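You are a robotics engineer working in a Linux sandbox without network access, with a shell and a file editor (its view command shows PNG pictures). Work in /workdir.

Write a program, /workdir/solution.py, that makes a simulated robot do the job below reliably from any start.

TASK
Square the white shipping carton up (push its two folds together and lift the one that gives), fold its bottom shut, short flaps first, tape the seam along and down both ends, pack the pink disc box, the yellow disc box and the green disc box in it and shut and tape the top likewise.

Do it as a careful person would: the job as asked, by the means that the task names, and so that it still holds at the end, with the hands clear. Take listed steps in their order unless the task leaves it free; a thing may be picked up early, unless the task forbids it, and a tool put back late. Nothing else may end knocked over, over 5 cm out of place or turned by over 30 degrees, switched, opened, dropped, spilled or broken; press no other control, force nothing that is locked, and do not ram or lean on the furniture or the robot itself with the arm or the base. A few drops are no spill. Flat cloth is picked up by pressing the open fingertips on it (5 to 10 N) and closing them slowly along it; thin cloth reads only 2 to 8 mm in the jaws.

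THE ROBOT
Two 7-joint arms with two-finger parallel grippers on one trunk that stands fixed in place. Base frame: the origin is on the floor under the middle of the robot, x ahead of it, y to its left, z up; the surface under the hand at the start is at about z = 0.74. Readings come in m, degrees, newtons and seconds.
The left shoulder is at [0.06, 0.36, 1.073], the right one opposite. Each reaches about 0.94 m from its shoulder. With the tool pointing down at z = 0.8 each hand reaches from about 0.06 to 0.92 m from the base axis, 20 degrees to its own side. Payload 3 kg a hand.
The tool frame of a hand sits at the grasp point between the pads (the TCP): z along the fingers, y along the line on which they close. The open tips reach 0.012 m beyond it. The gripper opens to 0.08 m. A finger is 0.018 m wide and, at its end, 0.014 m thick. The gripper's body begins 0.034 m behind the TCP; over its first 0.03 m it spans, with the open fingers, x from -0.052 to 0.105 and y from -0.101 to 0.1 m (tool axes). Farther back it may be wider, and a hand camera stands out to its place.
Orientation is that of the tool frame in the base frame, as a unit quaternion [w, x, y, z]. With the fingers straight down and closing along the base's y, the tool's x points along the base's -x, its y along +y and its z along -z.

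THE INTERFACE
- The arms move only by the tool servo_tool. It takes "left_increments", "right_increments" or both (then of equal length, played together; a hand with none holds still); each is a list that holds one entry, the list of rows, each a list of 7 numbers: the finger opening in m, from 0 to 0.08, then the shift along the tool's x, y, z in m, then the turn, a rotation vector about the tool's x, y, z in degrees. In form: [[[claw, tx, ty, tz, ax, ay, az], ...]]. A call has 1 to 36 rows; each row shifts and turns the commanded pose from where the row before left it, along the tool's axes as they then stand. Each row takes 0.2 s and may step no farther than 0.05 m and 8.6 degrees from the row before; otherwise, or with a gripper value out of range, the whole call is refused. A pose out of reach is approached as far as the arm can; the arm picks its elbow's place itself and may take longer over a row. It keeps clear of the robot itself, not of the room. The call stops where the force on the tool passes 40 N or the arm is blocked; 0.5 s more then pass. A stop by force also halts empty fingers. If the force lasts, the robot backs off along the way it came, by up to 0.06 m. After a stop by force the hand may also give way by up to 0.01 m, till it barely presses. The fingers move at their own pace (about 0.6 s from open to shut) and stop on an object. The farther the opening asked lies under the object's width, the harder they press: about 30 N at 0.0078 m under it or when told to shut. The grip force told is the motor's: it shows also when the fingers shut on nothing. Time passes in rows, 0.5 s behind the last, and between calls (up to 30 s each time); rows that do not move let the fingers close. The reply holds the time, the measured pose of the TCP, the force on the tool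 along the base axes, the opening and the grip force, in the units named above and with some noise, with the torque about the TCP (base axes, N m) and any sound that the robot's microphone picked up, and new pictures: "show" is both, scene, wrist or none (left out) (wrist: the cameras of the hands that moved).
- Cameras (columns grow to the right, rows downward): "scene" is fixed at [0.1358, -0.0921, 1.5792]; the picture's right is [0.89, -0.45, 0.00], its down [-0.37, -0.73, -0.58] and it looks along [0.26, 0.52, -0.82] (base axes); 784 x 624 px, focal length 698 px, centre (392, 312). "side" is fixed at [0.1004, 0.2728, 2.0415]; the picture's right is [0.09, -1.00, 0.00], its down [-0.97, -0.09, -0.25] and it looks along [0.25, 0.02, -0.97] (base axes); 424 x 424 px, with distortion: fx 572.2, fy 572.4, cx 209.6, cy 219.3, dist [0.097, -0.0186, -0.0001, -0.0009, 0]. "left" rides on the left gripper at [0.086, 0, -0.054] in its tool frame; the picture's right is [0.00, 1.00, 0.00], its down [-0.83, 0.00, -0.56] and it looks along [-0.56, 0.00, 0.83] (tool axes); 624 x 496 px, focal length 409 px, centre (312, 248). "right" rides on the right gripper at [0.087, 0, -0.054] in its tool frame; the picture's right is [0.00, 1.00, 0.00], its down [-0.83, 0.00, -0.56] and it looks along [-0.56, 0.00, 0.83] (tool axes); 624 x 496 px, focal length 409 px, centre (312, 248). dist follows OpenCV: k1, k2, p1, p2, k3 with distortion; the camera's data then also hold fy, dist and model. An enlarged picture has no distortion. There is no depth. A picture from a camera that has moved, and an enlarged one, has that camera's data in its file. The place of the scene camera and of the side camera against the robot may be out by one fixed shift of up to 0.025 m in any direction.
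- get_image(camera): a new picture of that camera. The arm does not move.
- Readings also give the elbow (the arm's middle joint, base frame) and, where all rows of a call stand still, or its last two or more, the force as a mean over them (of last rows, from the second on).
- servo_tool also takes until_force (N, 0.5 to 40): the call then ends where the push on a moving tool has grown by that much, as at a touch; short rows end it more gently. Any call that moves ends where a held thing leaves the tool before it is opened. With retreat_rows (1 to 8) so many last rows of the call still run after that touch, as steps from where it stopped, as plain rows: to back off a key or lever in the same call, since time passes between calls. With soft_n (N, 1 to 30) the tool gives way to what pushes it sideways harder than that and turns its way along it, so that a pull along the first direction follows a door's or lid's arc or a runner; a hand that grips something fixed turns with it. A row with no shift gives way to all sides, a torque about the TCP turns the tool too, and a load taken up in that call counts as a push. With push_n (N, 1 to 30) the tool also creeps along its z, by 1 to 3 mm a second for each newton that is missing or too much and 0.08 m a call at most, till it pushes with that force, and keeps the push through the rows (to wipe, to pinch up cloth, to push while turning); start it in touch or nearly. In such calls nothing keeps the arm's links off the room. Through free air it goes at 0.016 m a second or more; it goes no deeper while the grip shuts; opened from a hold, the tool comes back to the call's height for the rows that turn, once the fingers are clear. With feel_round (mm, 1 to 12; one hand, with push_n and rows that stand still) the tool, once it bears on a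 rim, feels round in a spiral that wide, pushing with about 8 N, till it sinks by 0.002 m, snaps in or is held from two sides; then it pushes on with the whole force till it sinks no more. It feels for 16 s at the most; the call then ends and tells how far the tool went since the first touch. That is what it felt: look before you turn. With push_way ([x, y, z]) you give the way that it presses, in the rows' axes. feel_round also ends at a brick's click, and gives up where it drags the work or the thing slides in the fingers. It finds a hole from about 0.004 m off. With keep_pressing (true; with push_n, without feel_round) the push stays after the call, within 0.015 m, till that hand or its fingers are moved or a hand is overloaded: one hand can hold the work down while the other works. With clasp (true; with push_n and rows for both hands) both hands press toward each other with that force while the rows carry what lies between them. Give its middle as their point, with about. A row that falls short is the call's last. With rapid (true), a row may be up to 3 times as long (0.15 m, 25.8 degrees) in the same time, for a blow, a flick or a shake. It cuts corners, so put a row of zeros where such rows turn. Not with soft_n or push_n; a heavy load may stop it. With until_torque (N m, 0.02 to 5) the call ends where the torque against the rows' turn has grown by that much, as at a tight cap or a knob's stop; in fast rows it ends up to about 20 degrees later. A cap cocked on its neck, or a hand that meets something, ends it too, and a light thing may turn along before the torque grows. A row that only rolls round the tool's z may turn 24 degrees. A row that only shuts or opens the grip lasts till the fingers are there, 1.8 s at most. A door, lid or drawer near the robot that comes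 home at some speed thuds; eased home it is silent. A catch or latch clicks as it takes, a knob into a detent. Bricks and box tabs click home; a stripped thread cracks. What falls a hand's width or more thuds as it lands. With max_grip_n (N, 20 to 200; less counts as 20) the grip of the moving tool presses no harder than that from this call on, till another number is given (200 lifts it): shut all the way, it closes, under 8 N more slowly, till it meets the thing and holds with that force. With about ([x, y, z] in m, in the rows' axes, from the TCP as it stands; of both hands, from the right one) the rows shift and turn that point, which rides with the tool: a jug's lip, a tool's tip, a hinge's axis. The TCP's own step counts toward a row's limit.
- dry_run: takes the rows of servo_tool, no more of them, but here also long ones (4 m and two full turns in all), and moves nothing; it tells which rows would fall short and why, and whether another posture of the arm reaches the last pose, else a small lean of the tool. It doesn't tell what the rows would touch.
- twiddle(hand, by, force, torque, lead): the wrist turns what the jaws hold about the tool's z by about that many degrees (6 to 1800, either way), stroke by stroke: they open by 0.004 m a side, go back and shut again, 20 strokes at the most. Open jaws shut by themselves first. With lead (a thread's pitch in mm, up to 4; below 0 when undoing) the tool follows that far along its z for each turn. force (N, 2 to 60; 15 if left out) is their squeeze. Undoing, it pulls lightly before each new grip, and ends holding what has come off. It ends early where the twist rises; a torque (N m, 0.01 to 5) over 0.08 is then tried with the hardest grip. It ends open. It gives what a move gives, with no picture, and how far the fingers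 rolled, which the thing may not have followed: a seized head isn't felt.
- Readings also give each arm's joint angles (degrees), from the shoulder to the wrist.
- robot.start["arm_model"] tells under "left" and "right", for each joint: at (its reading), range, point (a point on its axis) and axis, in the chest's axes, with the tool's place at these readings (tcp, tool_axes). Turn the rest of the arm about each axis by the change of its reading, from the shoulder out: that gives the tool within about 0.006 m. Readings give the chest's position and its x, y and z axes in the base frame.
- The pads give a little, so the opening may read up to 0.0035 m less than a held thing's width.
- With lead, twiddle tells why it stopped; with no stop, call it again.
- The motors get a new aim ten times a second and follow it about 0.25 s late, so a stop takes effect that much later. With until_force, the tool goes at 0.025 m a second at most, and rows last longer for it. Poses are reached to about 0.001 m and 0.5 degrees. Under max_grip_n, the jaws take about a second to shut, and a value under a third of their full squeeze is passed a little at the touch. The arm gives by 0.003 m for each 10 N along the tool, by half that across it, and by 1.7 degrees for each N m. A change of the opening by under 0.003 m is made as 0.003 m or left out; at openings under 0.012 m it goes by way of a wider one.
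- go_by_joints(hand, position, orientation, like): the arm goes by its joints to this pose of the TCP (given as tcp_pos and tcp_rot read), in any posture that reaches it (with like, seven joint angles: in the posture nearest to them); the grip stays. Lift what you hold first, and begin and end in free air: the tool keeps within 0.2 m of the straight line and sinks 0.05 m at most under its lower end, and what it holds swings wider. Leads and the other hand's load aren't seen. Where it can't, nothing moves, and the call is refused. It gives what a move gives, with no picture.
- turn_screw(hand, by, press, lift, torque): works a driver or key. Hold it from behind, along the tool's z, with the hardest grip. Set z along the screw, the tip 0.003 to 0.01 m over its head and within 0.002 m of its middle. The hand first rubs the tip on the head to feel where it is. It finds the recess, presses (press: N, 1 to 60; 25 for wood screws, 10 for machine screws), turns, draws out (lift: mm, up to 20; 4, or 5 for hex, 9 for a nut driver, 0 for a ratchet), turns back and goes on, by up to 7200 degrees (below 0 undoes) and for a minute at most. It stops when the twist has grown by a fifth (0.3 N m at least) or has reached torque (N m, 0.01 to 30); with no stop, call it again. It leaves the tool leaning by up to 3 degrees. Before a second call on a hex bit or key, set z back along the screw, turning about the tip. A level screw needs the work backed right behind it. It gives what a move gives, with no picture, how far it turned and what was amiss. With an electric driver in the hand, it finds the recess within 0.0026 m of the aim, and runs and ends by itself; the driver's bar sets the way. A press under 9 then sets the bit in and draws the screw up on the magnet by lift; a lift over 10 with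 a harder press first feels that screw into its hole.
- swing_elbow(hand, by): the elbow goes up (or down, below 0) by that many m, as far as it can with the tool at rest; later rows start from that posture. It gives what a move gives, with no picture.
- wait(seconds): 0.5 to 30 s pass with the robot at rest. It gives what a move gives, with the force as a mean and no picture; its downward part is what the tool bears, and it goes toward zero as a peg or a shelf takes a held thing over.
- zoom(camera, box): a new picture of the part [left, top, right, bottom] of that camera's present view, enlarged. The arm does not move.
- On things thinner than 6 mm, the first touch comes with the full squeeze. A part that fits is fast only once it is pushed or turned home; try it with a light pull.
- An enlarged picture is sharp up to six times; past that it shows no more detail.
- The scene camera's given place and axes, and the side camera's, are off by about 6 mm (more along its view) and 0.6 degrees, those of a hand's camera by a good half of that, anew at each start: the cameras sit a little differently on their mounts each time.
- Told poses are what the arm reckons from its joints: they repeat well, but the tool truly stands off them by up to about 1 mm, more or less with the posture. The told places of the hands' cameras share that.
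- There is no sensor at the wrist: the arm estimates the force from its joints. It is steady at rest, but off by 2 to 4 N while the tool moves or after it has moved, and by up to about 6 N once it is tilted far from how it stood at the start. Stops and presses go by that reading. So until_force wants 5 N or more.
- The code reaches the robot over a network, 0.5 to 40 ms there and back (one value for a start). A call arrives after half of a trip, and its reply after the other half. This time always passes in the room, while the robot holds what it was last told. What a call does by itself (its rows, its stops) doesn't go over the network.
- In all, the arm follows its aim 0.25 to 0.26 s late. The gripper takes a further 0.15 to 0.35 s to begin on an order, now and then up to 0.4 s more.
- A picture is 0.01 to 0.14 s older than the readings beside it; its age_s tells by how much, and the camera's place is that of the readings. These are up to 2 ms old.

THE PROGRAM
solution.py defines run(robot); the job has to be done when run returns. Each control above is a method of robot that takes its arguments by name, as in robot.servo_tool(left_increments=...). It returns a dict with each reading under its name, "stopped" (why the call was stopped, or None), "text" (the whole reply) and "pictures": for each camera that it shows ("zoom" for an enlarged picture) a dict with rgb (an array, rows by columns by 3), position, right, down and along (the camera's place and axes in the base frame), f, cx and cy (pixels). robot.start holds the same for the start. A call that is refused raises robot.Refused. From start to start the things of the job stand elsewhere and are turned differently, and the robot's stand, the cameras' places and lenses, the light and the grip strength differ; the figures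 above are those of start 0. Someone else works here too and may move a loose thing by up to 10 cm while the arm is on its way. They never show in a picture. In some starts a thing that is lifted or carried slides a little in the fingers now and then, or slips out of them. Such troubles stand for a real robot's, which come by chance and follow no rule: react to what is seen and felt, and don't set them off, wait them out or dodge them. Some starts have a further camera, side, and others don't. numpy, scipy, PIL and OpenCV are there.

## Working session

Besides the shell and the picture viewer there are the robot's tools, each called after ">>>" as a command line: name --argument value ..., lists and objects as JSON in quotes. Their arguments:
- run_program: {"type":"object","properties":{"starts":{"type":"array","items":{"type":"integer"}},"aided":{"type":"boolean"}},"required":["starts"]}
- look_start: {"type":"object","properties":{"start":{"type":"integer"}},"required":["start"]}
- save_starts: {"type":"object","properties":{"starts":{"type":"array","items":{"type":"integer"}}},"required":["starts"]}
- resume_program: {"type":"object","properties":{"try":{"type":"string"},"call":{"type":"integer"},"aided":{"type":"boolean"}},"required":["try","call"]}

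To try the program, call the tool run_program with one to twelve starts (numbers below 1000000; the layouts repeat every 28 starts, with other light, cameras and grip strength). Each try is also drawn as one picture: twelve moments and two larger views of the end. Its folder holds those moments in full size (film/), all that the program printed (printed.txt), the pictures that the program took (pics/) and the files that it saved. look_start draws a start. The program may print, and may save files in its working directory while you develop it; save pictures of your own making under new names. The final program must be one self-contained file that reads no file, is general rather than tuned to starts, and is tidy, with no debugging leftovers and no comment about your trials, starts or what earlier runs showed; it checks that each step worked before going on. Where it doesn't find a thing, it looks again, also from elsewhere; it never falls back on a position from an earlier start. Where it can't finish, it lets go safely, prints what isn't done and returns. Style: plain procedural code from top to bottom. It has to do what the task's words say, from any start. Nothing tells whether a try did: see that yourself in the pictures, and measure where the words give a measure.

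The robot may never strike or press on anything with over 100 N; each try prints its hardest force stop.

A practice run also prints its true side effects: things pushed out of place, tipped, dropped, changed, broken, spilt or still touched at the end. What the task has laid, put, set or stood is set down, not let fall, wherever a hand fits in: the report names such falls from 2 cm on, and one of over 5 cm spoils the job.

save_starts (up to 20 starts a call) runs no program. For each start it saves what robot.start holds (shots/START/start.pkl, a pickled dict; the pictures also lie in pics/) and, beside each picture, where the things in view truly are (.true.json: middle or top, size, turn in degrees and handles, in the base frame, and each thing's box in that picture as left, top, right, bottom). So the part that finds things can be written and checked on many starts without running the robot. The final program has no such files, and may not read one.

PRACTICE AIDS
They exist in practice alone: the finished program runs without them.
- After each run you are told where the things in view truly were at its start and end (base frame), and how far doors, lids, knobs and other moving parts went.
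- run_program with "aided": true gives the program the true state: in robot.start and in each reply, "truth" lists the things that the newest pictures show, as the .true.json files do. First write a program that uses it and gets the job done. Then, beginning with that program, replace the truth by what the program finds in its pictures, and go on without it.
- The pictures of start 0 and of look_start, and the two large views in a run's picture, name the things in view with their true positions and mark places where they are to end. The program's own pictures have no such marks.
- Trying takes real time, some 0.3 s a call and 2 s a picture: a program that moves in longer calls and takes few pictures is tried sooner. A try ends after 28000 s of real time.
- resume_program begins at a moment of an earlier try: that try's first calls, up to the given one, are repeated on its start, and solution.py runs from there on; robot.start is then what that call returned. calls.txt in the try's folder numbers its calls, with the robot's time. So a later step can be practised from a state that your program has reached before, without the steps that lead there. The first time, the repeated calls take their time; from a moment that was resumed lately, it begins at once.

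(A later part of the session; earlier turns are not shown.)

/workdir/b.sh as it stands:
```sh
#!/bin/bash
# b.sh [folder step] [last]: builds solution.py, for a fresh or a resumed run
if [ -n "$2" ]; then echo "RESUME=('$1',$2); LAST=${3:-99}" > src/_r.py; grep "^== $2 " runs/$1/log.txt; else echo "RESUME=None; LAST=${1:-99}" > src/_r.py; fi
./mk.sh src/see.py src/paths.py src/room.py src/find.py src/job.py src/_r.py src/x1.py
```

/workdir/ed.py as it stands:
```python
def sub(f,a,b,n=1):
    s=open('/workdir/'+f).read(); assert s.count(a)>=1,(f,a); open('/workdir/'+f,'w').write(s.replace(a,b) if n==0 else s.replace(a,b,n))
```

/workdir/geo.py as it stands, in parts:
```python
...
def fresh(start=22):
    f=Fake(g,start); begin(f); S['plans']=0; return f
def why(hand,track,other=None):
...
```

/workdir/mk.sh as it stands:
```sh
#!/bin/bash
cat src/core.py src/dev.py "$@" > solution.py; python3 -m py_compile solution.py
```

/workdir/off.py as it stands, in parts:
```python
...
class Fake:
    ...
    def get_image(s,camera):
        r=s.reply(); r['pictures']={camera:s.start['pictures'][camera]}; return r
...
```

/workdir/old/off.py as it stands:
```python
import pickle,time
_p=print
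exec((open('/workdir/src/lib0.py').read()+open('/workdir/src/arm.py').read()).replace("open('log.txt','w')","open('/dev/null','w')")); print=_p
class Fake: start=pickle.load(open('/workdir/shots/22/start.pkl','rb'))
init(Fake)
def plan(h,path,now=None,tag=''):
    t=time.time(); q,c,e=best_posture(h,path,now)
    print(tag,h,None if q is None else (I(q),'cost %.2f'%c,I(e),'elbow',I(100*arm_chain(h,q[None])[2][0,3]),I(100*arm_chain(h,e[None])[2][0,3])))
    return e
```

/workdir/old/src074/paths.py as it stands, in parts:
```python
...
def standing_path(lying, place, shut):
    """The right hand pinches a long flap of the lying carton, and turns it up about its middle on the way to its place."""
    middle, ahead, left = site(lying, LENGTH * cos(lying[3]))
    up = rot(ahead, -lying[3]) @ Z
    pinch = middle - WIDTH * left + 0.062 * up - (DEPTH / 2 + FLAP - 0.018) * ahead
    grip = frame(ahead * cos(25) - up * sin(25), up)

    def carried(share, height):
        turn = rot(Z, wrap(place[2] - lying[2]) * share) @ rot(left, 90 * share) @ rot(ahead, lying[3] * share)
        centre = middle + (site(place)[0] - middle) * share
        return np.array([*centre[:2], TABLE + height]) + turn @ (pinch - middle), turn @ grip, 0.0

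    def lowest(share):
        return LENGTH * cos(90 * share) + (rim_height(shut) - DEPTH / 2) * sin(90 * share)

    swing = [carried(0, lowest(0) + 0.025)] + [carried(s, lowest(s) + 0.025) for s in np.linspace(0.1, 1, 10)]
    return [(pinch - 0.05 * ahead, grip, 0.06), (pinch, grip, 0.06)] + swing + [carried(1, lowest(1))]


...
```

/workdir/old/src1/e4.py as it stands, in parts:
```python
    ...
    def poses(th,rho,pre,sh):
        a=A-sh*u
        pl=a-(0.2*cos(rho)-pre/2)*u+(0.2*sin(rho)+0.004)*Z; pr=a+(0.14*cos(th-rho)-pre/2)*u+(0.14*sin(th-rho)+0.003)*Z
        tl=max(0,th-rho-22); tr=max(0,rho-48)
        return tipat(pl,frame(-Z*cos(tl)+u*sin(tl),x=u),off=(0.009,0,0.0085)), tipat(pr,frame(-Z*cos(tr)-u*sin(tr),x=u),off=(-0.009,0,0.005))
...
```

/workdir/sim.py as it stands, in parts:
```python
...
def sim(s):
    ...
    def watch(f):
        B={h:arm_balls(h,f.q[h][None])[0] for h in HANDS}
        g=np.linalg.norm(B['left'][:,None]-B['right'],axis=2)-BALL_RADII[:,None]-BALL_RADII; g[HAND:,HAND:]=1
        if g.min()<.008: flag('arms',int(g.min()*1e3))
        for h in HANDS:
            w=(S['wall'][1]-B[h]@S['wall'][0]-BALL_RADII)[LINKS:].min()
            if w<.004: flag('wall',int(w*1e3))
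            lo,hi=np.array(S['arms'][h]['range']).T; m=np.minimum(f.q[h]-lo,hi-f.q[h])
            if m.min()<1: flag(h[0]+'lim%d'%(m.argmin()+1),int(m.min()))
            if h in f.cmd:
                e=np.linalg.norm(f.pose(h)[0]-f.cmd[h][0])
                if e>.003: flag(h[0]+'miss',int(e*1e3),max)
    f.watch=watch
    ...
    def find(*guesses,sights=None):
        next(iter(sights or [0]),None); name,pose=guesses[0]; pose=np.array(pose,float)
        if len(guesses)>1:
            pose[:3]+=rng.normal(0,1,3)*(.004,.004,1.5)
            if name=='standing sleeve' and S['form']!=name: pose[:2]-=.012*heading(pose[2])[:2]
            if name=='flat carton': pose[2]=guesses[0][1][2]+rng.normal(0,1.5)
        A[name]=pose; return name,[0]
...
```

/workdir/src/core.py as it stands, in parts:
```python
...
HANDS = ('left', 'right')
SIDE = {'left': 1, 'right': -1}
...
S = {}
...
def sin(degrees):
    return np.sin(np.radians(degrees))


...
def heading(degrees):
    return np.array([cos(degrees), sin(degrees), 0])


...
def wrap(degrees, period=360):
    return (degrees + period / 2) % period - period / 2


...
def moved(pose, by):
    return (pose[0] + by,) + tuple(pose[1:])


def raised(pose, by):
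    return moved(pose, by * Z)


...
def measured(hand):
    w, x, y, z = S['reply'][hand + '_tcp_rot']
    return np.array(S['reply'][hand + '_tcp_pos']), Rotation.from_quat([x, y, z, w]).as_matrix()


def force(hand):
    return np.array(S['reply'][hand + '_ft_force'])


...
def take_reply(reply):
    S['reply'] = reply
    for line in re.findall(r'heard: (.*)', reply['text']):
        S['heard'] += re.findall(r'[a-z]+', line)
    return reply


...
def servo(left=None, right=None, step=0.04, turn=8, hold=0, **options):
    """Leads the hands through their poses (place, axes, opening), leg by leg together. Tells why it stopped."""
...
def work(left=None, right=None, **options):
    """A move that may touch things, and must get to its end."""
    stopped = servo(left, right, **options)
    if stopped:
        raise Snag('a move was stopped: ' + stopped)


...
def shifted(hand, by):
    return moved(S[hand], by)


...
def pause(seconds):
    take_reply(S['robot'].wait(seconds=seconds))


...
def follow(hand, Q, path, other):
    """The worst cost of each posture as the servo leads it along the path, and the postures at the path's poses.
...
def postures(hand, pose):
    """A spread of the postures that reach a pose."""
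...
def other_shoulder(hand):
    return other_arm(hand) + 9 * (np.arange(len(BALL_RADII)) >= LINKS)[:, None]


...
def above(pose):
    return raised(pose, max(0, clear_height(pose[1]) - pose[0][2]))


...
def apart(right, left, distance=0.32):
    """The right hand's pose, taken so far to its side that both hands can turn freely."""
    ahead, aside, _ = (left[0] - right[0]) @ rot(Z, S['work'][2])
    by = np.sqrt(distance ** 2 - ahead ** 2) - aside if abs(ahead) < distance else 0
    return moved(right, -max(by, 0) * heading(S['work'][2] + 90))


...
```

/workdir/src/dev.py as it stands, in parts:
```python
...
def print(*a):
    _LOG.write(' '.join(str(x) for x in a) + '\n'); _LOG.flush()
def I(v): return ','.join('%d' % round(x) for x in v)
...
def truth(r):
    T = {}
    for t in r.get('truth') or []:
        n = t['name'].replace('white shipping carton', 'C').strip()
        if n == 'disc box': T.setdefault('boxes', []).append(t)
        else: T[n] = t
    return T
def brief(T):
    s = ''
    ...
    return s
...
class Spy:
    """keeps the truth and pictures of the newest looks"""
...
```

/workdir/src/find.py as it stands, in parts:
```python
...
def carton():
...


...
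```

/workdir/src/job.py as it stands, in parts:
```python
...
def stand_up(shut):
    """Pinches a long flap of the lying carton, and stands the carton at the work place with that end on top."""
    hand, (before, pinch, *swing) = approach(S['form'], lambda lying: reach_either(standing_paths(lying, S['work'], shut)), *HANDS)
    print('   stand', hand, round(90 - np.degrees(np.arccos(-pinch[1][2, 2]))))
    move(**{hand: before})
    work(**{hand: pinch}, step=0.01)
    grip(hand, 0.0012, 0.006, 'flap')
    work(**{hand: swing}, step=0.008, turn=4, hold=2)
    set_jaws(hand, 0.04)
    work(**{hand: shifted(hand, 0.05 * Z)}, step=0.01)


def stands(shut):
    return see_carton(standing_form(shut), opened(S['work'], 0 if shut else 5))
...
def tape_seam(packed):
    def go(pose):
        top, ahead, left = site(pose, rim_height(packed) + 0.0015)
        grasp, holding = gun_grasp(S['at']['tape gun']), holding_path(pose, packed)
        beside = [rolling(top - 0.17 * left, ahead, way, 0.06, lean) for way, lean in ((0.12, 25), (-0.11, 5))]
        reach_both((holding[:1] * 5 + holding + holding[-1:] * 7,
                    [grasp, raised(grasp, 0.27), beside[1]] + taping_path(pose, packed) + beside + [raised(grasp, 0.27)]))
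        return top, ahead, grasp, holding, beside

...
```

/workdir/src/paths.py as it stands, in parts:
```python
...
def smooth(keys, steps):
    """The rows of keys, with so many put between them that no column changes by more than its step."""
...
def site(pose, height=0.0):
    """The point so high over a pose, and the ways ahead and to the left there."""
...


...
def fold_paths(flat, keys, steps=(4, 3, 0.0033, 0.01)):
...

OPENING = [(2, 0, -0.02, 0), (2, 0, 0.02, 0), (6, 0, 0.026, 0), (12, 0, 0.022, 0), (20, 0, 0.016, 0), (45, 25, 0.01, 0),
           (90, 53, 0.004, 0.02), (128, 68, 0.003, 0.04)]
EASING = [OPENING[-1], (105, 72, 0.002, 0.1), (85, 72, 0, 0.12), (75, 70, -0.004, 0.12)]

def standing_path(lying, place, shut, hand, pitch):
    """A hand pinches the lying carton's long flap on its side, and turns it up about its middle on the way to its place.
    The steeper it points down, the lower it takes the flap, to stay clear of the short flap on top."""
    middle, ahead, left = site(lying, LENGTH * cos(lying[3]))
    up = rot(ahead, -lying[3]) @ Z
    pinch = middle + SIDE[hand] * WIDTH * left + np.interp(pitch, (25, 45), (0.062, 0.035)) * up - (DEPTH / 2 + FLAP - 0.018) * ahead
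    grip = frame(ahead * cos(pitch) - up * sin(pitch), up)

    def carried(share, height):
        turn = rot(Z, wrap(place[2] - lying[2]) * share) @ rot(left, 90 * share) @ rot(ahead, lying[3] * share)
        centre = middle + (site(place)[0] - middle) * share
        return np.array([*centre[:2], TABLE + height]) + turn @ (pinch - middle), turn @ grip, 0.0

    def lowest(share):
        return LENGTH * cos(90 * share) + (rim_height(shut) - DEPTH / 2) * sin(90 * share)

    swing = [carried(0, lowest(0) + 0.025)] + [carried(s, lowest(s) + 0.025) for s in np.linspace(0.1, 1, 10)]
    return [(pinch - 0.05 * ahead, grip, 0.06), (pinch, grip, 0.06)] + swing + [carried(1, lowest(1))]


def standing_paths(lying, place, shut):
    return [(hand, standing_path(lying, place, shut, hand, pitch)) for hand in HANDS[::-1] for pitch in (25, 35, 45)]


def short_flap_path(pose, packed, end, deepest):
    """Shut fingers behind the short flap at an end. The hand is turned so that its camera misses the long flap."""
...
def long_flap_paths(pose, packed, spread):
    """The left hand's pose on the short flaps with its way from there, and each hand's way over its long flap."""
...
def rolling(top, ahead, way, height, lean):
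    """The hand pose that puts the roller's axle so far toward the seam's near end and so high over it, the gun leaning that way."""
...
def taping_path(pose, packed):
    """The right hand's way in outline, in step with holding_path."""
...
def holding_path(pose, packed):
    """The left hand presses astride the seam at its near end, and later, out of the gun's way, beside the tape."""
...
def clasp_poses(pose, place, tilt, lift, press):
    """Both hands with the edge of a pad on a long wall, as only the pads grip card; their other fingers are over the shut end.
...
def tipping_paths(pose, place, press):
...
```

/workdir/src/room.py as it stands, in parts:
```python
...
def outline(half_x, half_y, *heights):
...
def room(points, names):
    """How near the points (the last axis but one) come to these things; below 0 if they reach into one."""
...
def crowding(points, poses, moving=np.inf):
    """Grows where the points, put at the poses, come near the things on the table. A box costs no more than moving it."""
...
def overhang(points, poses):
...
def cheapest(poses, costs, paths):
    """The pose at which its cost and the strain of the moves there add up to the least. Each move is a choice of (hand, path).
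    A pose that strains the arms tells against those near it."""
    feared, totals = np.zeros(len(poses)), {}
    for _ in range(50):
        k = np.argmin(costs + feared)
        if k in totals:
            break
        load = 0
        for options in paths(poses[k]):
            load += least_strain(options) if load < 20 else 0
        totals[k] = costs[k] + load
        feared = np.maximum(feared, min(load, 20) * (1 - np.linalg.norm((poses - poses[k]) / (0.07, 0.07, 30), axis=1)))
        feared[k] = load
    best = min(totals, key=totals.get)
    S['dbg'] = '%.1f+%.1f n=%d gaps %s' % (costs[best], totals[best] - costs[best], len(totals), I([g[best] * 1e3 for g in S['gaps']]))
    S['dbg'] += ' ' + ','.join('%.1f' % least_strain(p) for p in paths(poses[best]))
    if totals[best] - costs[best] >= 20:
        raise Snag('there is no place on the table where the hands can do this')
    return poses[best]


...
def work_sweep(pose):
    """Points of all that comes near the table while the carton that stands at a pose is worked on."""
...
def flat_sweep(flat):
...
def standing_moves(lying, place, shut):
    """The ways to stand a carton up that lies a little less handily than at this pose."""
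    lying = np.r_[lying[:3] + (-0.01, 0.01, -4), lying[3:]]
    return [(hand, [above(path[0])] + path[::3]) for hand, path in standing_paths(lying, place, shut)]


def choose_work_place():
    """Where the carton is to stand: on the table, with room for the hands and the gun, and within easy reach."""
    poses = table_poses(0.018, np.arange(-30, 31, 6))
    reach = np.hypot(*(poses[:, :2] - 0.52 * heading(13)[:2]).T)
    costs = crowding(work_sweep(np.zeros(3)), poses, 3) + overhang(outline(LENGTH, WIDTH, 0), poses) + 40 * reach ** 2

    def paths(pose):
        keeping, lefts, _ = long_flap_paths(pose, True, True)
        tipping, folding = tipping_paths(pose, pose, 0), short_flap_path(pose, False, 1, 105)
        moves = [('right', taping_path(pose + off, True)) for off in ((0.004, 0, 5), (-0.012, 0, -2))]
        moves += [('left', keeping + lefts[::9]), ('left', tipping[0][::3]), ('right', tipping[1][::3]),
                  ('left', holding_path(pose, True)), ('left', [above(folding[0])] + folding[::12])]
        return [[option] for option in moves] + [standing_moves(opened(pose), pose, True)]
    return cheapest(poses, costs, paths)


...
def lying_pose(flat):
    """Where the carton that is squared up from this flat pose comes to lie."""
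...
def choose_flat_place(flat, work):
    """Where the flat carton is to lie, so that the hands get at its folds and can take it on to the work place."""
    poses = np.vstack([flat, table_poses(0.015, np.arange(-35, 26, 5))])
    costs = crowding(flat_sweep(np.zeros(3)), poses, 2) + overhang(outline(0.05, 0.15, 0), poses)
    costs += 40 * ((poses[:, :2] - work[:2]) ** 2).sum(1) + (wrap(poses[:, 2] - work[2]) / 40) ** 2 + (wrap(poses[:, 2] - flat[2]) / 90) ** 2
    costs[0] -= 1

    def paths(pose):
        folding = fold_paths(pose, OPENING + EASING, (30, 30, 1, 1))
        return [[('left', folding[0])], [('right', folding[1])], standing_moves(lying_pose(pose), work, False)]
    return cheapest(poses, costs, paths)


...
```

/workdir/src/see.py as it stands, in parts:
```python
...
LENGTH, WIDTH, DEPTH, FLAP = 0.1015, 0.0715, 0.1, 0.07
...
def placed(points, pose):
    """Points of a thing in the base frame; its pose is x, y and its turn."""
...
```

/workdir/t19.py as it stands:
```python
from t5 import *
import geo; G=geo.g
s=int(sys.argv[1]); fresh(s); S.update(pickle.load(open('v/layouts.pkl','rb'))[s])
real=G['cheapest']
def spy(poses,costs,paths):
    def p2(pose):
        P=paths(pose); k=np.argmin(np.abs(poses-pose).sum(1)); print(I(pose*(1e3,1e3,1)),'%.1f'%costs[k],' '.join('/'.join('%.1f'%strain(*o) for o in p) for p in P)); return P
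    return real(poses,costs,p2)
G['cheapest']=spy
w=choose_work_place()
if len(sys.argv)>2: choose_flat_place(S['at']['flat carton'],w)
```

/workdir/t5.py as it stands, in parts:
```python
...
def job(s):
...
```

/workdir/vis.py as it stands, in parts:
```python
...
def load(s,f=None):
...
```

```bash
cd /workdir; cat > t18.py <<'E'
from t5 import *
import geo
fresh(0); S.update(pickle.load(open('v/layouts.pkl','rb'))[0]); S['work']=np.array([.447,.12,-6])
for pose in (np.array([.435,.12,-6]),np.array([.435,.12,0])):
  coming = [[moved(beside, 0.1 * Z + 0.05 * heading(pose[2])), beside] for beside in clasp_poses(pose, pose, 0, 0, -0.025)]
  L,R=[first + path[::3] for first, path in zip(coming, tipping_paths(pose, S['work'], 0))]
  for name,p in (('path',R[1:]),('coming',R),('above',[above(R[0])]+R),('apart',[apart(above(R[0]),L[0]),above(R[0])]+R)):
    Q=postures('right',p[0]); c,tr=follow('right',Q,p,other_shoulder('right')); k=c.argmin(); print(name,len(Q),np.sort(c)[:6].round(1))
    if name in('path','apart'): why('right',tr[k])
E
python3 t18.py
```

```text
path 27 [1.  1.  1.3 1.4 1.5 1.5]
  r 96,8,-47,148,160,41,-119       lim q5  3 wall hb 580 low 138
  r 97,10,-45,144,162,38,-118      lim q5  2 wall hb 555 low 138
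  r 89,5,-42,138,118,32,-59        lim q4 35 wall hb 563 low 138
  r 79,15,-45,131,97,57,-20        lim q4 42 wall tip 569 low 138
  r 63,36,-39,118,98,86,0          lim q4 56 wall tip 572 low 138
coming 34 [1.  1.  1.3 1.4 1.4 1.4]
above 54 [1.  1.  1.3 1.3 1.3 1.3]
apart 51 [1.  1.  1.3 1.3 1.3 1.3]
  r 90,-51,-46,145,132,-13,-121    lim q6 20 wall hb 732 low 138
  r 97,-20,-45,131,139,1,-110      lim q5 24 wall hb 585 low 138
  r 93,-6,-47,140,147,23,-115      lim q5 16 wall hb 585 low 138
  r 95,7,-45,148,160,40,-120       lim q5  3 wall hb 580 low 138
  r 96,10,-44,144,162,38,-118      lim q5  2 wall hb 555 low 138
  r 87,5,-41,138,118,32,-59        lim q4 35 wall hb 563 low 138
  r 78,15,-43,131,97,57,-20        lim q4 42 wall tip 569 low 138
  r 63,36,-38,118,98,86,0          lim q4 56 wall tip 572 low 138
path 31 [0.2 0.2 0.2 0.3 0.3 0.3]
  r 55,6,-9,147,149,41,-119        lim q5 14 wall hb 591 low 138
  r 56,7,-8,143,151,39,-119        lim q5 12 wall hb 566 low 138
  r 52,4,-7,138,112,33,-59         lim q4 36 wall hb 566 low 138
  r 46,12,-10,130,91,52,-20        lim q4 44 wall tip 569 low 138
  r 38,30,-11,118,88,73,0          lim q4 56 wall tip 572 low 138
coming 36 [0.2 0.2 0.2 0.3 0.3 0.3]
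above 54 [0.2 0.3 0.3 0.3 0.3 0.3]
apart 52 [0.2 0.2 0.2 0.3 0.3 0.3]
  r 46,-38,-15,157,84,25,-63       lim q4 16 wall hb 739 low 138
  r 56,-16,-8,138,108,17,-75       lim q4 36 wall hb 591 low 138
  r 52,-3,-9,140,132,29,-102       lim q5 31 wall hb 591 low 138
  r 53,6,-7,147,149,41,-119        lim q5 14 wall hb 591 low 138
  r 55,7,-6,143,151,39,-119        lim q5 12 wall hb 566 low 138
  r 50,4,-5,138,112,33,-59         lim q4 36 wall hb 566 low 138
  r 44,12,-9,130,90,51,-20         lim q4 44 wall tip 569 low 138
  r 37,30,-10,118,88,73,0          lim q4 56 wall tip 572 low 138
```

```bash
cd /workdir; python3 - <<'E'
from ed import sub
sub('src/paths.py',"def standing_path(lying, place, shut, hand, pitch):","def standing_path(lying, place, shut, pitch):")
sub('src/paths.py',"""A hand pinches the lying carton's long flap on its side, and turns it up about its middle on the way to its place.
    The steeper it points down, the lower it takes the flap, to stay clear of the short flap on top.\"\"\"""",
"""A hand pinches the lying carton's right long flap, and turns it up about its middle on the way to its place.
    The steeper it points down, the lower it takes the flap, to stay clear of the short flap on top.
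    Hanging from that flap, a skewed sleeve sags nearly square.\"\"\"""")
sub('src/paths.py',"middle + SIDE[hand] * WIDTH * left +","middle - WIDTH * left +")
sub('src/paths.py',"centre = middle + (site(place)[0] - middle) * share","centre = middle + (placed(0.75 * WIDTH * sin(lying[3]) * X, place) - middle) * share")
sub('src/paths.py',"standing_path(lying, place, shut, hand, pitch)) for","standing_path(lying, place, shut, pitch)) for")
sub('src/room.py',"""        keeping, lefts, _ = long_flap_paths(pose, True, True)
        tipping, folding = tipping_paths(pose, pose, 0), short_flap_path(pose, False, 1, 105)
        moves = [('right', taping_path(pose + off, True)) for off in ((0.004, 0, 5), (-0.012, 0, -2))]
        moves += [('left', keeping + lefts[::9]), ('left', tipping[0][::3]), ('right', tipping[1][::3]),
                  ('left', holding_path(pose, True)), ('left', [above(folding[0])] + folding[::12])]
""","""        near, far = pose + (-0.012, 0, -3), pose + (0.005, 0, 5)
        keeping, lefts, _ = long_flap_paths(near, True, True)
        tipping, folding = tipping_paths(near, pose, 0), short_flap_path(near, False, 1, 105)
        moves = [('right', taping_path(near, True)), ('right', taping_path(far, True)), ('right', tipping[1][::3]), ('left', tipping[0][::3]),
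                 ('left', keeping + lefts[::9]), ('left', holding_path(near, True)), ('left', [above(folding[0])] + folding[::12])]
""")
sub('sim.py',"""            if name=='standing sleeve' and S['form']!=name: pose[:2]-=.012*heading(pose[2])[:2]
""","""            if name=='standing sleeve' and st['k']==4: pose[2]+=3
            if st['k']==13: pose[:2]-=.012*heading(pose[2])[:2]
            if st['k']==14: pose[:2]-=.01*heading(pose[2]+90)[:2]
""")
sub('sim.py',"rng.normal(0,1,3)*(.004,.004,1.5)","rng.normal(0,1,3)*(.003,.003,1)")
E
timeout 575 python3 sim.py > v/o.txt; cat v/o.txt | cut -c1-230
```

```text
 0 ok 35s | W 447,156,6 1.6+1.8 F 435,195,20 4.2+1.9 R24 R25 | 
 1 ok 34s | W 541,62,-1 0.4+0.1 F 589,109,-21 0.7+0.9 R24 R25 | 
 2 ok 43s | W 559,140,0 0.4+0.4 F 577,122,-24 2.7+1.0 pink 604,334,118 R24 R25 yellow 476,361,31 | 3:rmiss=15 8:rmiss=16
 3 ok 40s | W 493,87,14 0.3+1.1 F 519,123,-14 0.9+2.1 R43 L25 pink 402,461,330 | 3:rmiss=12 15:wall=-16
 4 ok 32s | W 546,126,6 0.1+0.2 F 615,195,20 2.2+1.0 R24 R25 | 1:rmiss=18 3:rmiss=10 8:rmiss=12
 5 ok 42s | W 549,163,-1 0.5+0.3 F 462,158,19 1.4+1.5 R24 R25 green 529,583,-122 | 3:rmiss=14 8:rmiss=16
 6 ok 30s | W 511,118,7 0.1+0.4 F 514,115,-24 2.2+1.1 R43 R25 | 3:rmiss=29 3:rlim4=-71
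 7 FAIL 15 49s | W 505,75,-6 0.2+0.6 F 430,15,-5 0.5+0.9 R24 R25 green 446,505,194 [15]SNAG the arms have no postures for the next move | 
 9 FAIL 2 40s | W 569,165,6 0.5+1.6 F 620,240,25 5.9+2.2 pink 486,357,166 green 692,419,119 [2]SNAG the arms have no postures for the next move | 
10 FAIL 4 24s | W 570,84,-12 0.4+0.9 F 555,135,-25 2.4+0.9 yellow 520,247,-56 R43 [4]SNAG the arms have no postures for the next move | 
11 ok 44s | W 559,133,2 0.2+0.4 F 664,223,-4 3.2+1.1 green 679,365,43 R24 R25 yellow 470,312,47 | 3:rmiss=14 8:rmiss=16
12 ok 39s | W 546,102,0 0.1+0.1 F 519,136,10 1.4+0.9 R24 R25 pink 534,450,178 | 
13 ok 39s | W 548,84,0 0.4+0.1 F 485,90,5 1.1+0.9 R24 R25 yellow 510,474,215 | 
14 ok 35s | W 507,163,8 0.4+0.6 F 599,211,-14 1.4+1.1 R24 R25 yellow 597,514,-165 | 1:rmiss=17 3:rmiss=3 8:rmiss=7
15 ok 35s | W 545,100,-2 0.4+0.1 F 485,91,3 1.2+1.0 R24 R25 | 
16 ok 44s | W 537,63,0 0.3+0.1 F 525,60,0 0.0+0.9 R24 R25 pink 677,457,161 | 10:wall=3
17 ok 41s | W 508,126,2 0.1+0.4 F 525,147,-28 1.1+1.0 R33 R25 pink 474,536,333 yellow 683,506,206 | 10:wall=3
18 ok 32s | W 533,71,2 0.1+0.1 F 477,84,1 -0.9+1.0 R24 R25 | 
19 ok 32s | W 551,105,-5 0.3+0.3 F 514,147,-29 0.8+1.0 R43 R25 | 3:rmiss=14
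20 ok 41s | W 502,106,0 0.2+0.4 F 460,175,10 3.0+2.9 R24 R25 pink 623,484,180 | 
21 ok 34s | W 543,85,2 0.2+0.1 F 486,89,-34 1.2+1.1 R43 R25 | 0:wall=0 3:rmiss=19
22 ok 37s | W 578,107,-5 0.3+0.2 F 584,141,-19 0.5+1.0 R24 R25 | 4:arms=7 11:wall=3
23 ok 41s | W 559,79,0 0.5+0.1 F 547,39,6 0.3+0.9 R24 R25 yellow 670,312,-9 | 
24 ok 33s | W 552,97,0 0.4+0.1 F 494,55,0 0.8+0.9 R24 R25 | 
26 ok 37s | W 546,142,6 0.2+0.4 F 570,175,-15 0.9+2.0 R24 R25 | 3:rmiss=20 8:rmiss=20
27 ok 39s | W 487,149,12 0.3+1.2 F 445,95,10 1.0+1.3 R24 R25 | 2:llim7=0
```

```bash
cd /workdir; python3 sim.py -v 7 9 10 6 > v/o.txt; grep -E "^ ?[0-9]|SNAG|PLAN|  cost|lim q|work |flat " v/o.txt | cut -c1-170; grep -A12 "^ 6" v/o.txt >/dev/null; awk '/^ 6 /{f=1} f&&/^\[3\]/' v/o.txt | cut -c1-140
```

```text
 7 FAIL 15
[1]   work 505,75,-6 0.2+0.6 n=11 gaps 71,95,144,69,29 0.1,0.1,0.4,0.0,0.0,0.0,0.0,0.0
[1]   flat 430,15,-5 0.5+0.9 n=35 gaps 124,221,224,36,121 0.9,0.0,0.0
[15]SNAG the arms have no postures for the next move
[15]PLAN right now 8,-32,26,127,15,79,-21 to 598,-229,1095 n=39 paired servo way 0.0
[15]  cost 21.3 jway 0,0,0,0,0,0,0 along 0,0,0,0,0,0,0,2,1,0,0,0,0,0,0,0,0,21,0,0
[15]  r 42,-32,-26,177,108,77,0        lim q4 -2 wall tip 670 low 138 gap tip-b6 259
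[15]  r 55,6,-41,107,4,80,-25          lim q4 67 wall hb 713 low 138 gap el-b13 329
[15]PLAN right now 8,-32,26,127,15,79,-21 to 598,-229,1095 n=39 paired servo way 0.0
[15]  cost 21.3 jway 0,0,0,0,0,0,0 along 0,0,0,0,0,0,0,2,1,0,0,0,0,0,0,0,0,21,0,0
[15]  r 42,-32,-26,177,108,77,0        lim q4 -2 wall tip 670 low 138 gap tip-b0 259
[15]  r 55,6,-41,107,4,80,-25          lim q4 67 wall hb 713 low 138 gap el-b13 329
[15]PLAN right now 8,-32,26,127,15,79,-21 to 598,-229,1095 n=39 paired servo way 0.0
[15]  cost 21.3 jway 0,0,0,0,0,0,0 along 0,0,0,0,0,0,0,2,1,0,0,0,0,0,0,0,0,21,0,0
[15]  r 42,-32,-26,177,108,77,0        lim q4 -2 wall tip 670 low 138 gap tip-b6 257
[15]  r 55,6,-41,107,4,80,-25          lim q4 67 wall hb 713 low 138 gap el-b13 329
 9 FAIL 2
[1]   work 569,165,6 0.5+1.6 n=15 gaps 27,48,91,39,81 0.1,0.5,0.1,0.0,0.0,0.0,0.0,0.9
[1]   flat 620,240,25 5.9+2.2 n=25 gaps -15,29,3,25,24 0.9,0.2,1.1
[2]SNAG the arms have no postures for the next move
[2]PLAN right now 44,-7,-4,107,1,76,-21 to 701,69,1095 n=0 paired servo way 23.4
[2]PLAN right now 44,-7,-4,107,1,76,-21 to 701,69,1095 n=0 paired servo way 23.4
[2]PLAN right now 44,-7,-4,107,1,76,-21 to 701,69,1095 n=0 paired servo way 23.4
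10 FAIL 4
[1]   work 570,84,-12 0.4+0.9 n=7 gaps 79,28,55,50,110 0.1,0.0,0.6,0.0,0.0,0.0,0.2,0.0
[1]   flat 555,135,-25 2.4+0.9 n=12 gaps 51,-10,44,28,128 0.9,0.0,0.0
[4]SNAG the arms have no postures for the next move
[4]PLAN right now -24,-33,50,118,26,82,-24 to 706,66,1095 n=0 paired servo way 85.9
[4]PLAN right now -24,-33,50,118,26,82,-24 to 706,66,1095 n=0 paired servo way 85.9
[4]PLAN right now -24,-33,50,118,26,82,-24 to 706,66,1095 n=0 paired servo way 85.9
 6 ok
[1]   work 511,118,7 0.1+0.4 n=10 gaps 156,49,83,51,66 0.0,0.0,0.0,0.2,0.0,0.2,0.0,0.0
[1]   flat 514,115,-24 2.2+1.1 n=5 gaps 90,53,140,24,64 0.9,0.1,0.2
3:rmiss=29 3:rlim4=-71
[3]   reach left 0.0 s 9,-25,-9,105,-3,100,-77 -> 9,-25,-9,105,-3,100,-77
[3]   reach right 0.3 s 39,27,43,90,-57,99,-75 -> 11,64,49,50,-14,114,-136
[3]   stand right 43
[3]   reach right 0.3 s -18,-31,45,119,24,81,-42 -> -18,-31,45,119,24,81,-42
[3]   reach left 0.0 s 6,-45,6,138,7,83,-38 -> 6,-45,6,138,7,83,-38
[3]     truth 
```

```bash
cd /workdir; python3 - <<'E'
from ed import sub
sub('src/room.py',"min(load, 20) * (1 - np.linalg.norm((poses - poses[k]) / (0.07, 0.07, 30), axis=1)))","min(load, 4) * (1 - np.linalg.norm((poses - poses[k]) / (0.06, 0.06, 20), axis=1)))")
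sub('src/room.py',"""    costs = crowding(work_sweep(np.zeros(3)), poses, 3) + overhang(outline(LENGTH, WIDTH, 0), poses) + 40 * reach ** 2
""","""    costs = crowding(work_sweep(np.zeros(3)), poses, 1.5) + overhang(outline(LENGTH, WIDTH, 0), poses)
    costs += 60 * reach ** 2 + ((poses[:, 2] - 2) / 25) ** 2
""")
sub('src/room.py',"short_flap_path(near, False, 1, 105)","short_flap_path(far, False, 1, 105)")
sub('src/room.py',"crowding(flat_sweep(np.zeros(3)), poses, 2)","crowding(flat_sweep(np.zeros(3)), poses, 1.2)")
sub('src/room.py',"(wrap(poses[:, 2] - work[2]) / 40) ** 2","(wrap(poses[:, 2] - work[2]) / 28) ** 2")
sub('src/room.py',"""        return [[('left', folding[0])], [('right', folding[1])], standing_moves(lying_pose(pose), work, False)]
""","""        return [standing_moves(lying_pose(pose), work, False)] + [[(hand, [above(path[0])] + path)] for hand, path in zip(HANDS, folding)]
""")
sub('src/room.py',"folding = fold_paths(pose, OPENING + EASING, (30, 30, 1, 1))","folding = fold_paths(pose + (0.008, 0.008, 0), OPENING + EASING, (30, 30, 1, 1))")
sub('src/room.py',"[above(path[0])] + path[::3]) for hand","[above(path[0])] + path[:-1:3] + path[-1:]) for hand")
sub('src/paths.py',"+ swing + [carried(1, lowest(1))]","+ swing + [carried(1, lowest(1)), carried(1, lowest(1) + 0.05)[:2] + (0.04,)]")
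sub('src/job.py',"(before, pinch, *swing) =","(before, pinch, *swing, off) =")
sub('src/job.py',"work(**{hand: shifted(hand, 0.05 * Z)}, step=0.01)\n\n\ndef stands","work(**{hand: off}, step=0.01)\n\n\ndef stands")
sub('src/job.py',"""        beside = [rolling(top - 0.17 * left, ahead, way, 0.06, lean) for way, lean in ((0.12, 25), (-0.11, 5))]
""","""        beside = [rolling(top - 0.03 * left, ahead, 0, 0.07, -5), rolling(top - 0.17 * left, ahead, -0.11, 0.06, 5)]
""")
sub('sim.py',"if e>.003: flag","if e>.003 and f.cmd[h][0][2]<1.06 or e>.045: flag")
E
timeout 578 python3 sim.py > v/o.txt; cat v/o.txt | cut -c1-230
```

```text
 0 FAIL 1 43s | W 429,138,0 0.7+2.6 [1]SNAG there is no place on the table where the hands can do this | 
 1 ok 39s | W 541,80,-1 0.4+0.1 F 529,80,-6 0.7+0.9 R24 R25 | 
 2 ok 45s | W 559,86,0 0.6+0.1 F 562,122,-20 2.2+1.0 pink 604,334,118 R33 R25 | 
 3 ok 55s | W 492,105,8 0.4+0.8 F 414,106,6 0.8+2.0 R24 R25 pink 402,461,330 | 
 4 ok 45s | W 528,126,0 0.1+0.2 F 555,180,-10 1.0+1.1 R43 R25 | 
 5 ok 48s | W 513,163,5 0.2+0.5 F 492,158,14 1.0+1.0 R24 R25 green 529,583,-122 | 
 6 ok 39s | W 511,136,1 0.2+0.4 F 483,160,16 2.0+1.0 R24 R25 | 
 7 ok 56s | W 505,75,0 0.2+0.3 F 430,90,5 0.4+1.0 R24 R25 green 446,505,194 | 
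 9 ok 65s | W 533,147,0 0.3+0.2 F 530,180,-25 2.4+1.9 pink 486,357,166 R33 R25 yellow 608,516,-154 | 
10 ok 52s | W 570,102,-6 1.0+0.3 F 555,135,-25 1.9+1.0 yellow 520,247,-56 R33 R25 pink 528,449,-24 | 
11 ok 56s | W 541,114,2 0.3+0.1 F 664,223,-4 2.7+1.0 green 679,365,43 R24 R25 yellow 470,312,47 | 
12 ok 48s | W 546,102,0 0.2+0.1 F 519,136,10 1.4+0.9 R24 R25 pink 534,450,178 | 
13 ok 57s | W 512,84,0 0.4+0.2 F 470,75,5 0.9+1.0 R24 R25 yellow 510,474,215 | 
14 ok 46s | W 562,111,-4 0.3+0.2 F 599,211,-14 1.3+1.1 R24 R25 yellow 597,514,-165 | 1:rlim4=-7 4:rrank=3.2
15 ok 33s | W 527,101,4 0.4+0.2 F 455,107,8 0.6+1.0 R24 R25 | 
16 ok 48s | W 537,99,0 0.3+0.1 F 525,60,0 0.1+0.9 R24 R25 pink 677,457,161 | 10:wall=3
17 ok 46s | W 509,90,2 0.1+0.3 F 525,147,-28 1.8+1.0 R33 R25 pink 474,536,333 yellow 683,506,206 | 10:wall=3 10:llim7=-2
18 ok 27s | W 533,89,2 0.1+0.1 F 477,84,1 -0.9+1.1 R24 R25 | 
19 ok 42s | W 532,123,1 0.1+0.2 F 528,177,-24 1.2+1.4 R43 R25 | 
20 ok 52s | W 502,106,0 0.2+0.4 F 640,235,10 4.5+1.0 pink 623,484,180 yellow 600,391,64 R24 R25 | 
21 ok 42s | W 543,103,2 0.2+0.1 F 515,120,-34 2.2+1.1 R33 R25 | 0:wall=0
22 ok 35s | W 525,88,1 0.2+0.1 F 554,140,-9 0.6+0.9 R43 R25 | 11:wall=3
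23 ok 39s | W 559,97,0 0.5+0.1 F 532,54,0 0.4+0.9 R24 R25 yellow 670,312,-9 | 
24 ok 31s | W 552,79,0 0.5+0.1 F 494,55,0 0.7+0.9 R24 R25 | 
26 ok 32s | W 528,106,0 0.1+0.1 F 570,175,-15 1.1+0.9 R43 R25 | 
```

```bash
cd /workdir; python3 - <<'E'
from ed import sub
sub('src/room.py',"""    for _ in range(50):
        k = np.argmin(costs + feared)
        if k in totals:
            break
""","""    while len(totals) < (40 if min(totals.values(), default=20) < 12 else 200):
        k = np.argmin(costs + feared)
        if k in totals:
            break
""")
sub('src/room.py',"        feared[k] = load\n","        feared[k] = max(feared[k], load)\n")
E
python3 sim.py 0 27 | cut -c1-230;  python3 t19.py 0 1 | cut -c1-100 | tail -60 | awk 'NR%2'
```

```text
 0 ok 66s | W 429,138,0 0.7+2.6 F 435,195,15 4.4+3.4 R24 R25 | 
27 ok 51s | W 487,113,6 0.2+0.7 F 445,95,10 1.0+1.3 R24 R25 | 2:llim7=0 11:arms=4
360,195,-20 1.0 49.4/46.1/46.6/inf/inf/inf 1.0 0.2
375,180,-20 1.1 49.0/46.0/42.6/inf/inf/inf 0.9 0.2
330,210,0 1.5 40.4/40.2/42.1/inf/inf/inf 2.4 0.1
330,165,0 1.2 34.8/33.6/31.8/inf/inf/inf 2.1 0.1
375,210,-20 1.3 49.2/48.5/46.0/inf/inf/inf 0.9 0.1
435,315,10 3.9 51.4/50.9/47.1/35.7/40.0/inf 0.9 0.0
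390,345,25 3.9 40.8/44.6/47.2/inf/inf/inf 2.0 0.1
360,165,-15 1.4 50.5/53.3/55.9/inf/inf/inf 1.0 0.2
360,210,5 1.4 34.3/35.6/38.3/inf/inf/inf 2.0 0.0
360,225,10 1.4 34.1/33.0/35.3/inf/inf/inf 2.3 0.0
315,195,-5 1.4 42.4/40.7/43.1/inf/inf/inf 2.7 0.1
420,255,-20 3.8 47.9/41.1/inf/inf/inf/inf 0.9 0.0
330,180,-10 1.0 43.8/46.7/47.1/inf/inf/inf 1.9 0.2
345,210,-20 1.4 52.7/48.5/47.6/inf/inf/inf 1.1 0.2
315,225,5 1.8 46.7/44.9/41.9/93.6/inf/inf 21.5 0.1
330,150,-5 1.5 34.0/32.7/34.3/inf/inf/inf 2.0 0.2
345,285,5 2.4 50.7/54.5/54.4/inf/inf/inf 2.0 0.1
360,315,-15 4.2 inf/inf/inf/inf/inf/inf 0.9 0.0
360,210,-20 1.2 49.0/49.1/49.0/inf/inf/inf 1.0 0.2
345,180,-20 1.3 52.4/51.5/47.1/inf/inf/inf 1.0 0.3
330,180,0 1.3 37.5/36.1/34.9/inf/inf/inf 2.1 0.1
345,165,-10 1.3 42.3/44.2/47.7/inf/inf/inf 1.3 0.2
330,240,0 2.0 45.5/47.6/50.7/inf/inf/inf 2.1 0.1
420,210,-25 3.3 44.6/38.5/32.0/69.0/inf/inf 0.9 0.1
360,180,-15 1.3 54.6/56.0/54.1/inf/inf/inf 1.1 0.2
345,180,-10 1.3 46.7/48.4/51.6/inf/inf/inf 1.3 0.2
330,195,5 1.3 38.1/36.8/34.8/inf/inf/inf 21.4 0.0
330,195,0 1.4 39.7/38.0/38.4/inf/inf/inf 2.1 0.1
315,180,-5 1.4 41.9/40.2/39.7/inf/inf/inf 2.1 0.2
435,195,15 4.4 2.2/3.1/24.2/33.8/inf/inf 1.2 0.0
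```

```bash
cd /workdir; cat > src/x2.py <<'E'
def run(robot):
    S.update(pickle.load(open('/workdir/runs/077_start9/state02.pkl', 'rb'))); S['robot'] = Spy(robot); take_reply(robot.start)
    for h in HANDS: S[h] = measured(h) + (0.04,)
    flat = carton(); left = heading(flat[2] + 90)
    L, R = fold_paths(flat, OPENING); keys = smooth(OPENING, (4, 3, 0.0033, 0.01))
    work(L[0], R[0], step=0.001, hold=2); f0 = force('left'), force('right')
    for k in range(1, 24):
        st = servo(L[k], R[k], hold=2)
        a, b = force('left') - f0[0], force('right') - f0[1]
        s = '%d %s L %.0f %.0f R %.0f %.0f  e %.1f %.1f' % (k, I(keys[k] * (1, 1, 1e3, 1e3)), a @ left, a[2], b @ left, b[2], (measured('left')[0] - L[k][0]) @ left * 1e3, (measured('right')[0] - R[k][0]) @ left * 1e3)
        if k in (6, 9, 12, 14, 16, 20): s += brief(truth(robot.get_image(camera='scene')))
        print(s, st or '')
        if st: break
E
./mk.sh src/see.py src/paths.py src/room.py src/find.py src/job.py src/x2.py
```

```text
(no output)
```

>>> resume_program --try "077_start9" --call 47 --aided true

```text
start 9: the program ran to its end; ended at 126 s after 30 calls; force stops 0; side effects: order is still touched; order right is still touched; order left is still touched; picture: runs/078_start9/film.png
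truly, at the start (base frame, m): disc box middle [0.486, 0.357, 0.778], turned 166.0 degrees; white shipping carton inside top [0.646, 0.228, 0.813], turned -149.0 degrees; disc box middle [0.608, 0.516, 0.778], turned -154.0 degrees; disc box middle [0.692, 0.419, 0.778], turned 119.0 degrees; white shipping carton right wall middle [0.524, 0.101, 0.744], turned to 2.0 degrees (shut 90.0, open 0.0); white shipping carton right bottom flap middle [0.481, 0.171, 0.744], turned to -0.0 degrees (shut 90.0, open 0.0); white shipping carton back wall middle [0.549, 0.117, 0.75], turned to 178.0 degrees (shut 90.0, open 0.0); white shipping carton right top flap middle [0.566, 0.031, 0.744], turned to -0.0 degrees (shut 90.0, open 0.0); white shipping carton back bottom flap middle [0.505, 0.19, 0.75], turned to 0.0 degrees (shut 90.0, open 0.0); white shipping carton back top flap middle [0.594, 0.044, 0.75], turned to 0.0 degrees (shut 90.0, open 0.0); white shipping carton front bottom flap middle [0.624, 0.263, 0.741], turned to 0.0 degrees (shut 90.0, open 0.0); red tape gun middle [0.611, -0.092, 0.769], turned 2.0 degrees; white shipping carton left bottom flap middle [0.652, 0.275, 0.747], turned to 0.0 degrees (shut 90.0, open 0.0); white shipping carton front top flap middle [0.713, 0.117, 0.741], turned to 0.0 degrees (shut 90.0, open 0.0); white shipping carton left wall middle [0.694, 0.205, 0.747], turned to 2.0 degrees (shut 90.0, open 0.0)
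truly, at the end (base frame, m): white shipping carton middle [0.59, 0.212, 0.762], turned -124.0 degrees; disc box middle [0.464, 0.378, 0.778], turned 166.0 degrees; white shipping carton inside top [0.545, 0.225, 0.832], turned -124.0 degrees; disc box middle [0.608, 0.516, 0.778], turned -154.0 degrees; disc box middle [0.692, 0.419, 0.778], turned 119.0 degrees; white shipping carton left wall middle [0.609, 0.24, 0.811], turned to 33.6 degrees (shut 90.0, open 0.0); white shipping carton right wall middle [0.499, 0.076, 0.768], turned to 33.6 degrees (shut 90.0, open 0.0); white shipping carton back wall middle [0.517, 0.104, 0.817], turned to 146.4 degrees (shut 90.0, open 0.0); white shipping carton left bottom flap middle [0.541, 0.285, 0.811], turned to 0.0 degrees (shut 90.0, open 0.0); white shipping carton left top flap middle [0.677, 0.194, 0.811], turned to 0.0 degrees (shut 90.0, open 0.0); white shipping carton right bottom flap middle [0.431, 0.122, 0.768], turned to 0.2 degrees (shut 90.0, open 0.0); white shipping carton right top flap middle [0.567, 0.03, 0.767], turned to -0.0 degrees (shut 90.0, open 0.0); white shipping carton back bottom flap middle [0.447, 0.151, 0.817], turned to 0.0 degrees (shut 90.0, open 0.0); white shipping carton front bottom flap middle [0.519, 0.26, 0.762], turned to 0.2 degrees (shut 90.0, open 0.0); white shipping carton back top flap middle [0.588, 0.056, 0.817], turned to 0.0 degrees (shut 90.0, open 0.0); white shipping carton front top flap middle [0.661, 0.164, 0.762], turned to 0.1 degrees (shut 90.0, open 0.0)
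truly, parts that move: white shipping carton right wall turns from 90 (shut) to 0 (open) degrees: 2 at the start, 2 to 33.6 on the way, 33.6 at the end; white shipping carton right bottom flap turns from 90 (shut) to 0 (open) degrees: -0 at the start, -0 to 0.2 on the way, 0.2 at the end; white shipping carton back wall turns from 90 (shut) to 0 (open) degrees: 178 at the start, 146.4 to 178 on the way, 146.4 at the end; white shipping carton right top flap turns from 90 (shut) to 0 (open) degrees: -0 at the start, -0 to -0 on the way, -0 at the end; white shipping carton back bottom flap turns from 90 (shut) to 0 (open) degrees: 0 at the start, 0 to 0 on the way, 0 at the end; white shipping carton back top flap turns from 90 (shut) to 0 (open) degrees: 0 at the start, 0 to 0 on the way, 0 at the end; white shipping carton front bottom flap turns from 90 (shut) to 0 (open) degrees: 0 at the start, 0 to 0.2 on the way, 0.2 at the end; white shipping carton left bottom flap turns from 90 (shut) to 0 (open) degrees: 0 at the start, 0 to 0 on the way, 0 at the end
```

```bash
cd /workdir; cat runs/078*/log.txt | cut -c1-150
```

```text
1 2,0,-17,0 L 0 0 R 0 -2  e -0.2 -0.6 
2 2,0,-14,0 L 1 0 R 0 -1  e -0.3 -0.2 
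3 2,0,-11,0 L 0 0 R 0 -0  e -0.0 -0.3 
4 2,0,-8,0 L 0 2 R -1 -1  e -0.4 -0.6 
5 2,0,-5,0 L 1 1 R -0 -1  e 0.4 -0.4 
6 2,0,-2,0 L -0 1 R -1 -2  e -0.0 -0.8 rw=2 
7 2,0,2,0 L -0 0 R -1 -2  e 0.6 -0.7 
8 2,0,5,0 L 3 -0 R -4 -1  e 1.7 -2.4 
9 2,0,8,0 L 7 -1 R -9 2  e 3.1 -3.9 rw=2 
10 2,0,11,0 L 9 -0 R -13 3  e 4.7 -5.3 
11 2,0,14,0 L 11 0 R -17 4  e 6.4 -6.7 
12 2,0,17,0 L 15 0 R -22 6  e 8.7 -7.4 rw=2 
13 2,0,20,0 L 20 0 R -24 7  e 10.1 -9.0 
14 4,0,23,0 L 25 0 R -26 -2  e 12.3 -10.0 rw=3 
15 6,0,26,0 L 26 1 R -29 -1  e 13.9 -11.5 
16 9,0,24,0 L 25 0 R -27 0  e 13.1 -10.4 rw=8 | C 592,215,743 yaw -124 tilt 1 
17 12,0,22,0 L 24 1 R -25 3  e 12.2 -9.6 
18 16,0,19,0 L 20 0 R -20 3  e 10.2 -8.0 
19 20,0,16,0 L 17 -1 R -18 2  e 8.5 -6.5 
20 23,3,15,0 L 15 1 R -15 3  e 8.1 -6.1 rw=25 | C 591,214,747 yaw -124 tilt 3 
21 26,6,15,0 L 14 2 R -16 2  e 7.3 -6.1 
22 28,8,14,0 L 15 2 R -14 4  e 7.0 -5.6 
23 31,11,13,0 L 12 2 R -12 2  e 6.3 -5.3 
```

```bash
cd /workdir; ls old; grep -rh "OPENING = \|keys *= *\[(2" old | sort | uniq -c | cut -c1-220; grep -l "square the carton up: a move" runs/*/log.txt
```

```text
job1.py
mk.sh
off.py
see1.py
sol064.py
src074
src1
      2 OPENING = [(2, 0, -0.02, 0), (2, 0, 0.02, 0), (6, 0, 0.026, 0), (12, 0, 0.022, 0), (20, 0, 0.016, 0), (45, 25, 0.01, 0),
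runs/060_start6/log.txt
runs/065_start1/log.txt
runs/065_start17/log.txt
runs/077_start9/log.txt
```

```bash
cd /workdir; grep -h "square the carton up: a move" runs/*/log.txt | cut -c60-200; grep -n -i -B2 -A22 "def square" old/job1.py | head -60
```

```text
as stopped: stopped in row 4 (left hand): the force on the tool passed its limit at 40 N (the readings are from after the stop); the commande
as stopped: stopped in row 16 (right hand): the force on the tool passed its limit at 40 N (the readings are from after the stop); the comman
as stopped: stopped in row 16 (right hand): the force on the tool passed its limit at 40 N (the readings are from after the stop); the comman
as stopped: stopped in row 16 (right hand): the force on the tool passed its limit at 40 N (the readings are from after the stop); the comman
24-
25-
26:def square_up(middle, across):
27-    """Pushes the folds together and lifts them, well past square, as the card springs back. Leaves it on a short wall."""
28-    apex, steps = middle + 0.03 * across, (4, 3, 0.0033, 0.01)
29-    up = smooth([(2, 0, -0.02, 0), (2, 0, 0.02, 0), (6, 0, 0.026, 0), (12, 0, 0.022, 0), (20, 0, 0.016, 0), (45, 25, 0.01, 0),
30-                 (90, 53, 0.004, 0.02), (128, 68, 0.003, 0.04)], steps)
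31-    down = smooth([(128, 68, 0.003, 0.04), (105, 72, 0.002, 0.1), (85, 72, 0, 0.12), (72, 70, -0.004, 0.12)], steps)
32-    (left_up, right_up), (left_down, right_down) = (zip(*(fold_poses(apex, across, *key) for key in keys)) for keys in (up, down))
33-    wide = [raised(pose, 0.012) for pose in fold_poses(apex, across, 2, 0, -0.024, 0)]
34-    reach_both(([wide[0], *left_up[::5]], [wide[1], *right_up[::5]]))
35-    move(*wide, step=0.02)
36-    work(left_up[0], right_up[0], step=0.004)
37-    work(list(left_up), list(right_up), hold=2)
38-    pause(30)
39-    pause(15)
40-    work(list(left_down), list(right_down))
41-    work(shifted('left', 0.03 * Z - 0.03 * across), shifted('right', 0.03 * Z + 0.02 * across), step=0.006)
42-    park('right', 'left')
43-
44-
45-def stand_up(middle, mouth, skew, place, ahead, reach_down):
46-    """Pinches a long flap of the lying carton and stands the carton up at the place, with this end on top."""
47-    right = np.cross(Z, mouth)
48-    up = rot(-mouth, -skew) @ Z
```

```bash
cd /workdir; cat > src/x2.py <<'E'
def run(robot):
    S.update(pickle.load(open('/workdir/runs/077_start9/state02.pkl', 'rb'))); S['robot'] = Spy(robot); take_reply(robot.start)
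    for h in HANDS: S[h] = measured(h) + (0.04,)
    flat = carton(); left = heading(flat[2] + 90)
    for peak in (0.012, 0.015, 0.018):
        K = [(2, 0, -0.02, 0), (2, 0, peak - 0.003, 0), (6, 0, peak, 0), (12, 0, peak, 0), (20, 0, min(peak, 0.016), 0)]
        L, R = fold_paths(flat, K)
        work(raised(L[0], .004), raised(R[0], .004), step=0.004); work(L[0], R[0], step=0.001, hold=2); f0 = force('left'), force('right')
        st = servo(L, R, hold=2)
        a, b = force('left') - f0[0], force('right') - f0[1]
        print(peak, 'L %.0f %.0f R %.0f %.0f' % (a @ left, a[2], b @ left, b[2]), brief(truth(robot.get_image(camera='scene'))), st, [l for l in S['reply']['text'].split('\n') if 'hardest' in l])
        work(L[::-1][:4], R[::-1][:4]); work(raised(L[0], .008), raised(R[0], .008), step=0.004); pause(3)
        print('    after', brief(truth(robot.get_image(camera='scene'))))
E
./mk.sh src/see.py src/paths.py src/room.py src/find.py src/job.py src/x2.py
```

```text
(no output)
```

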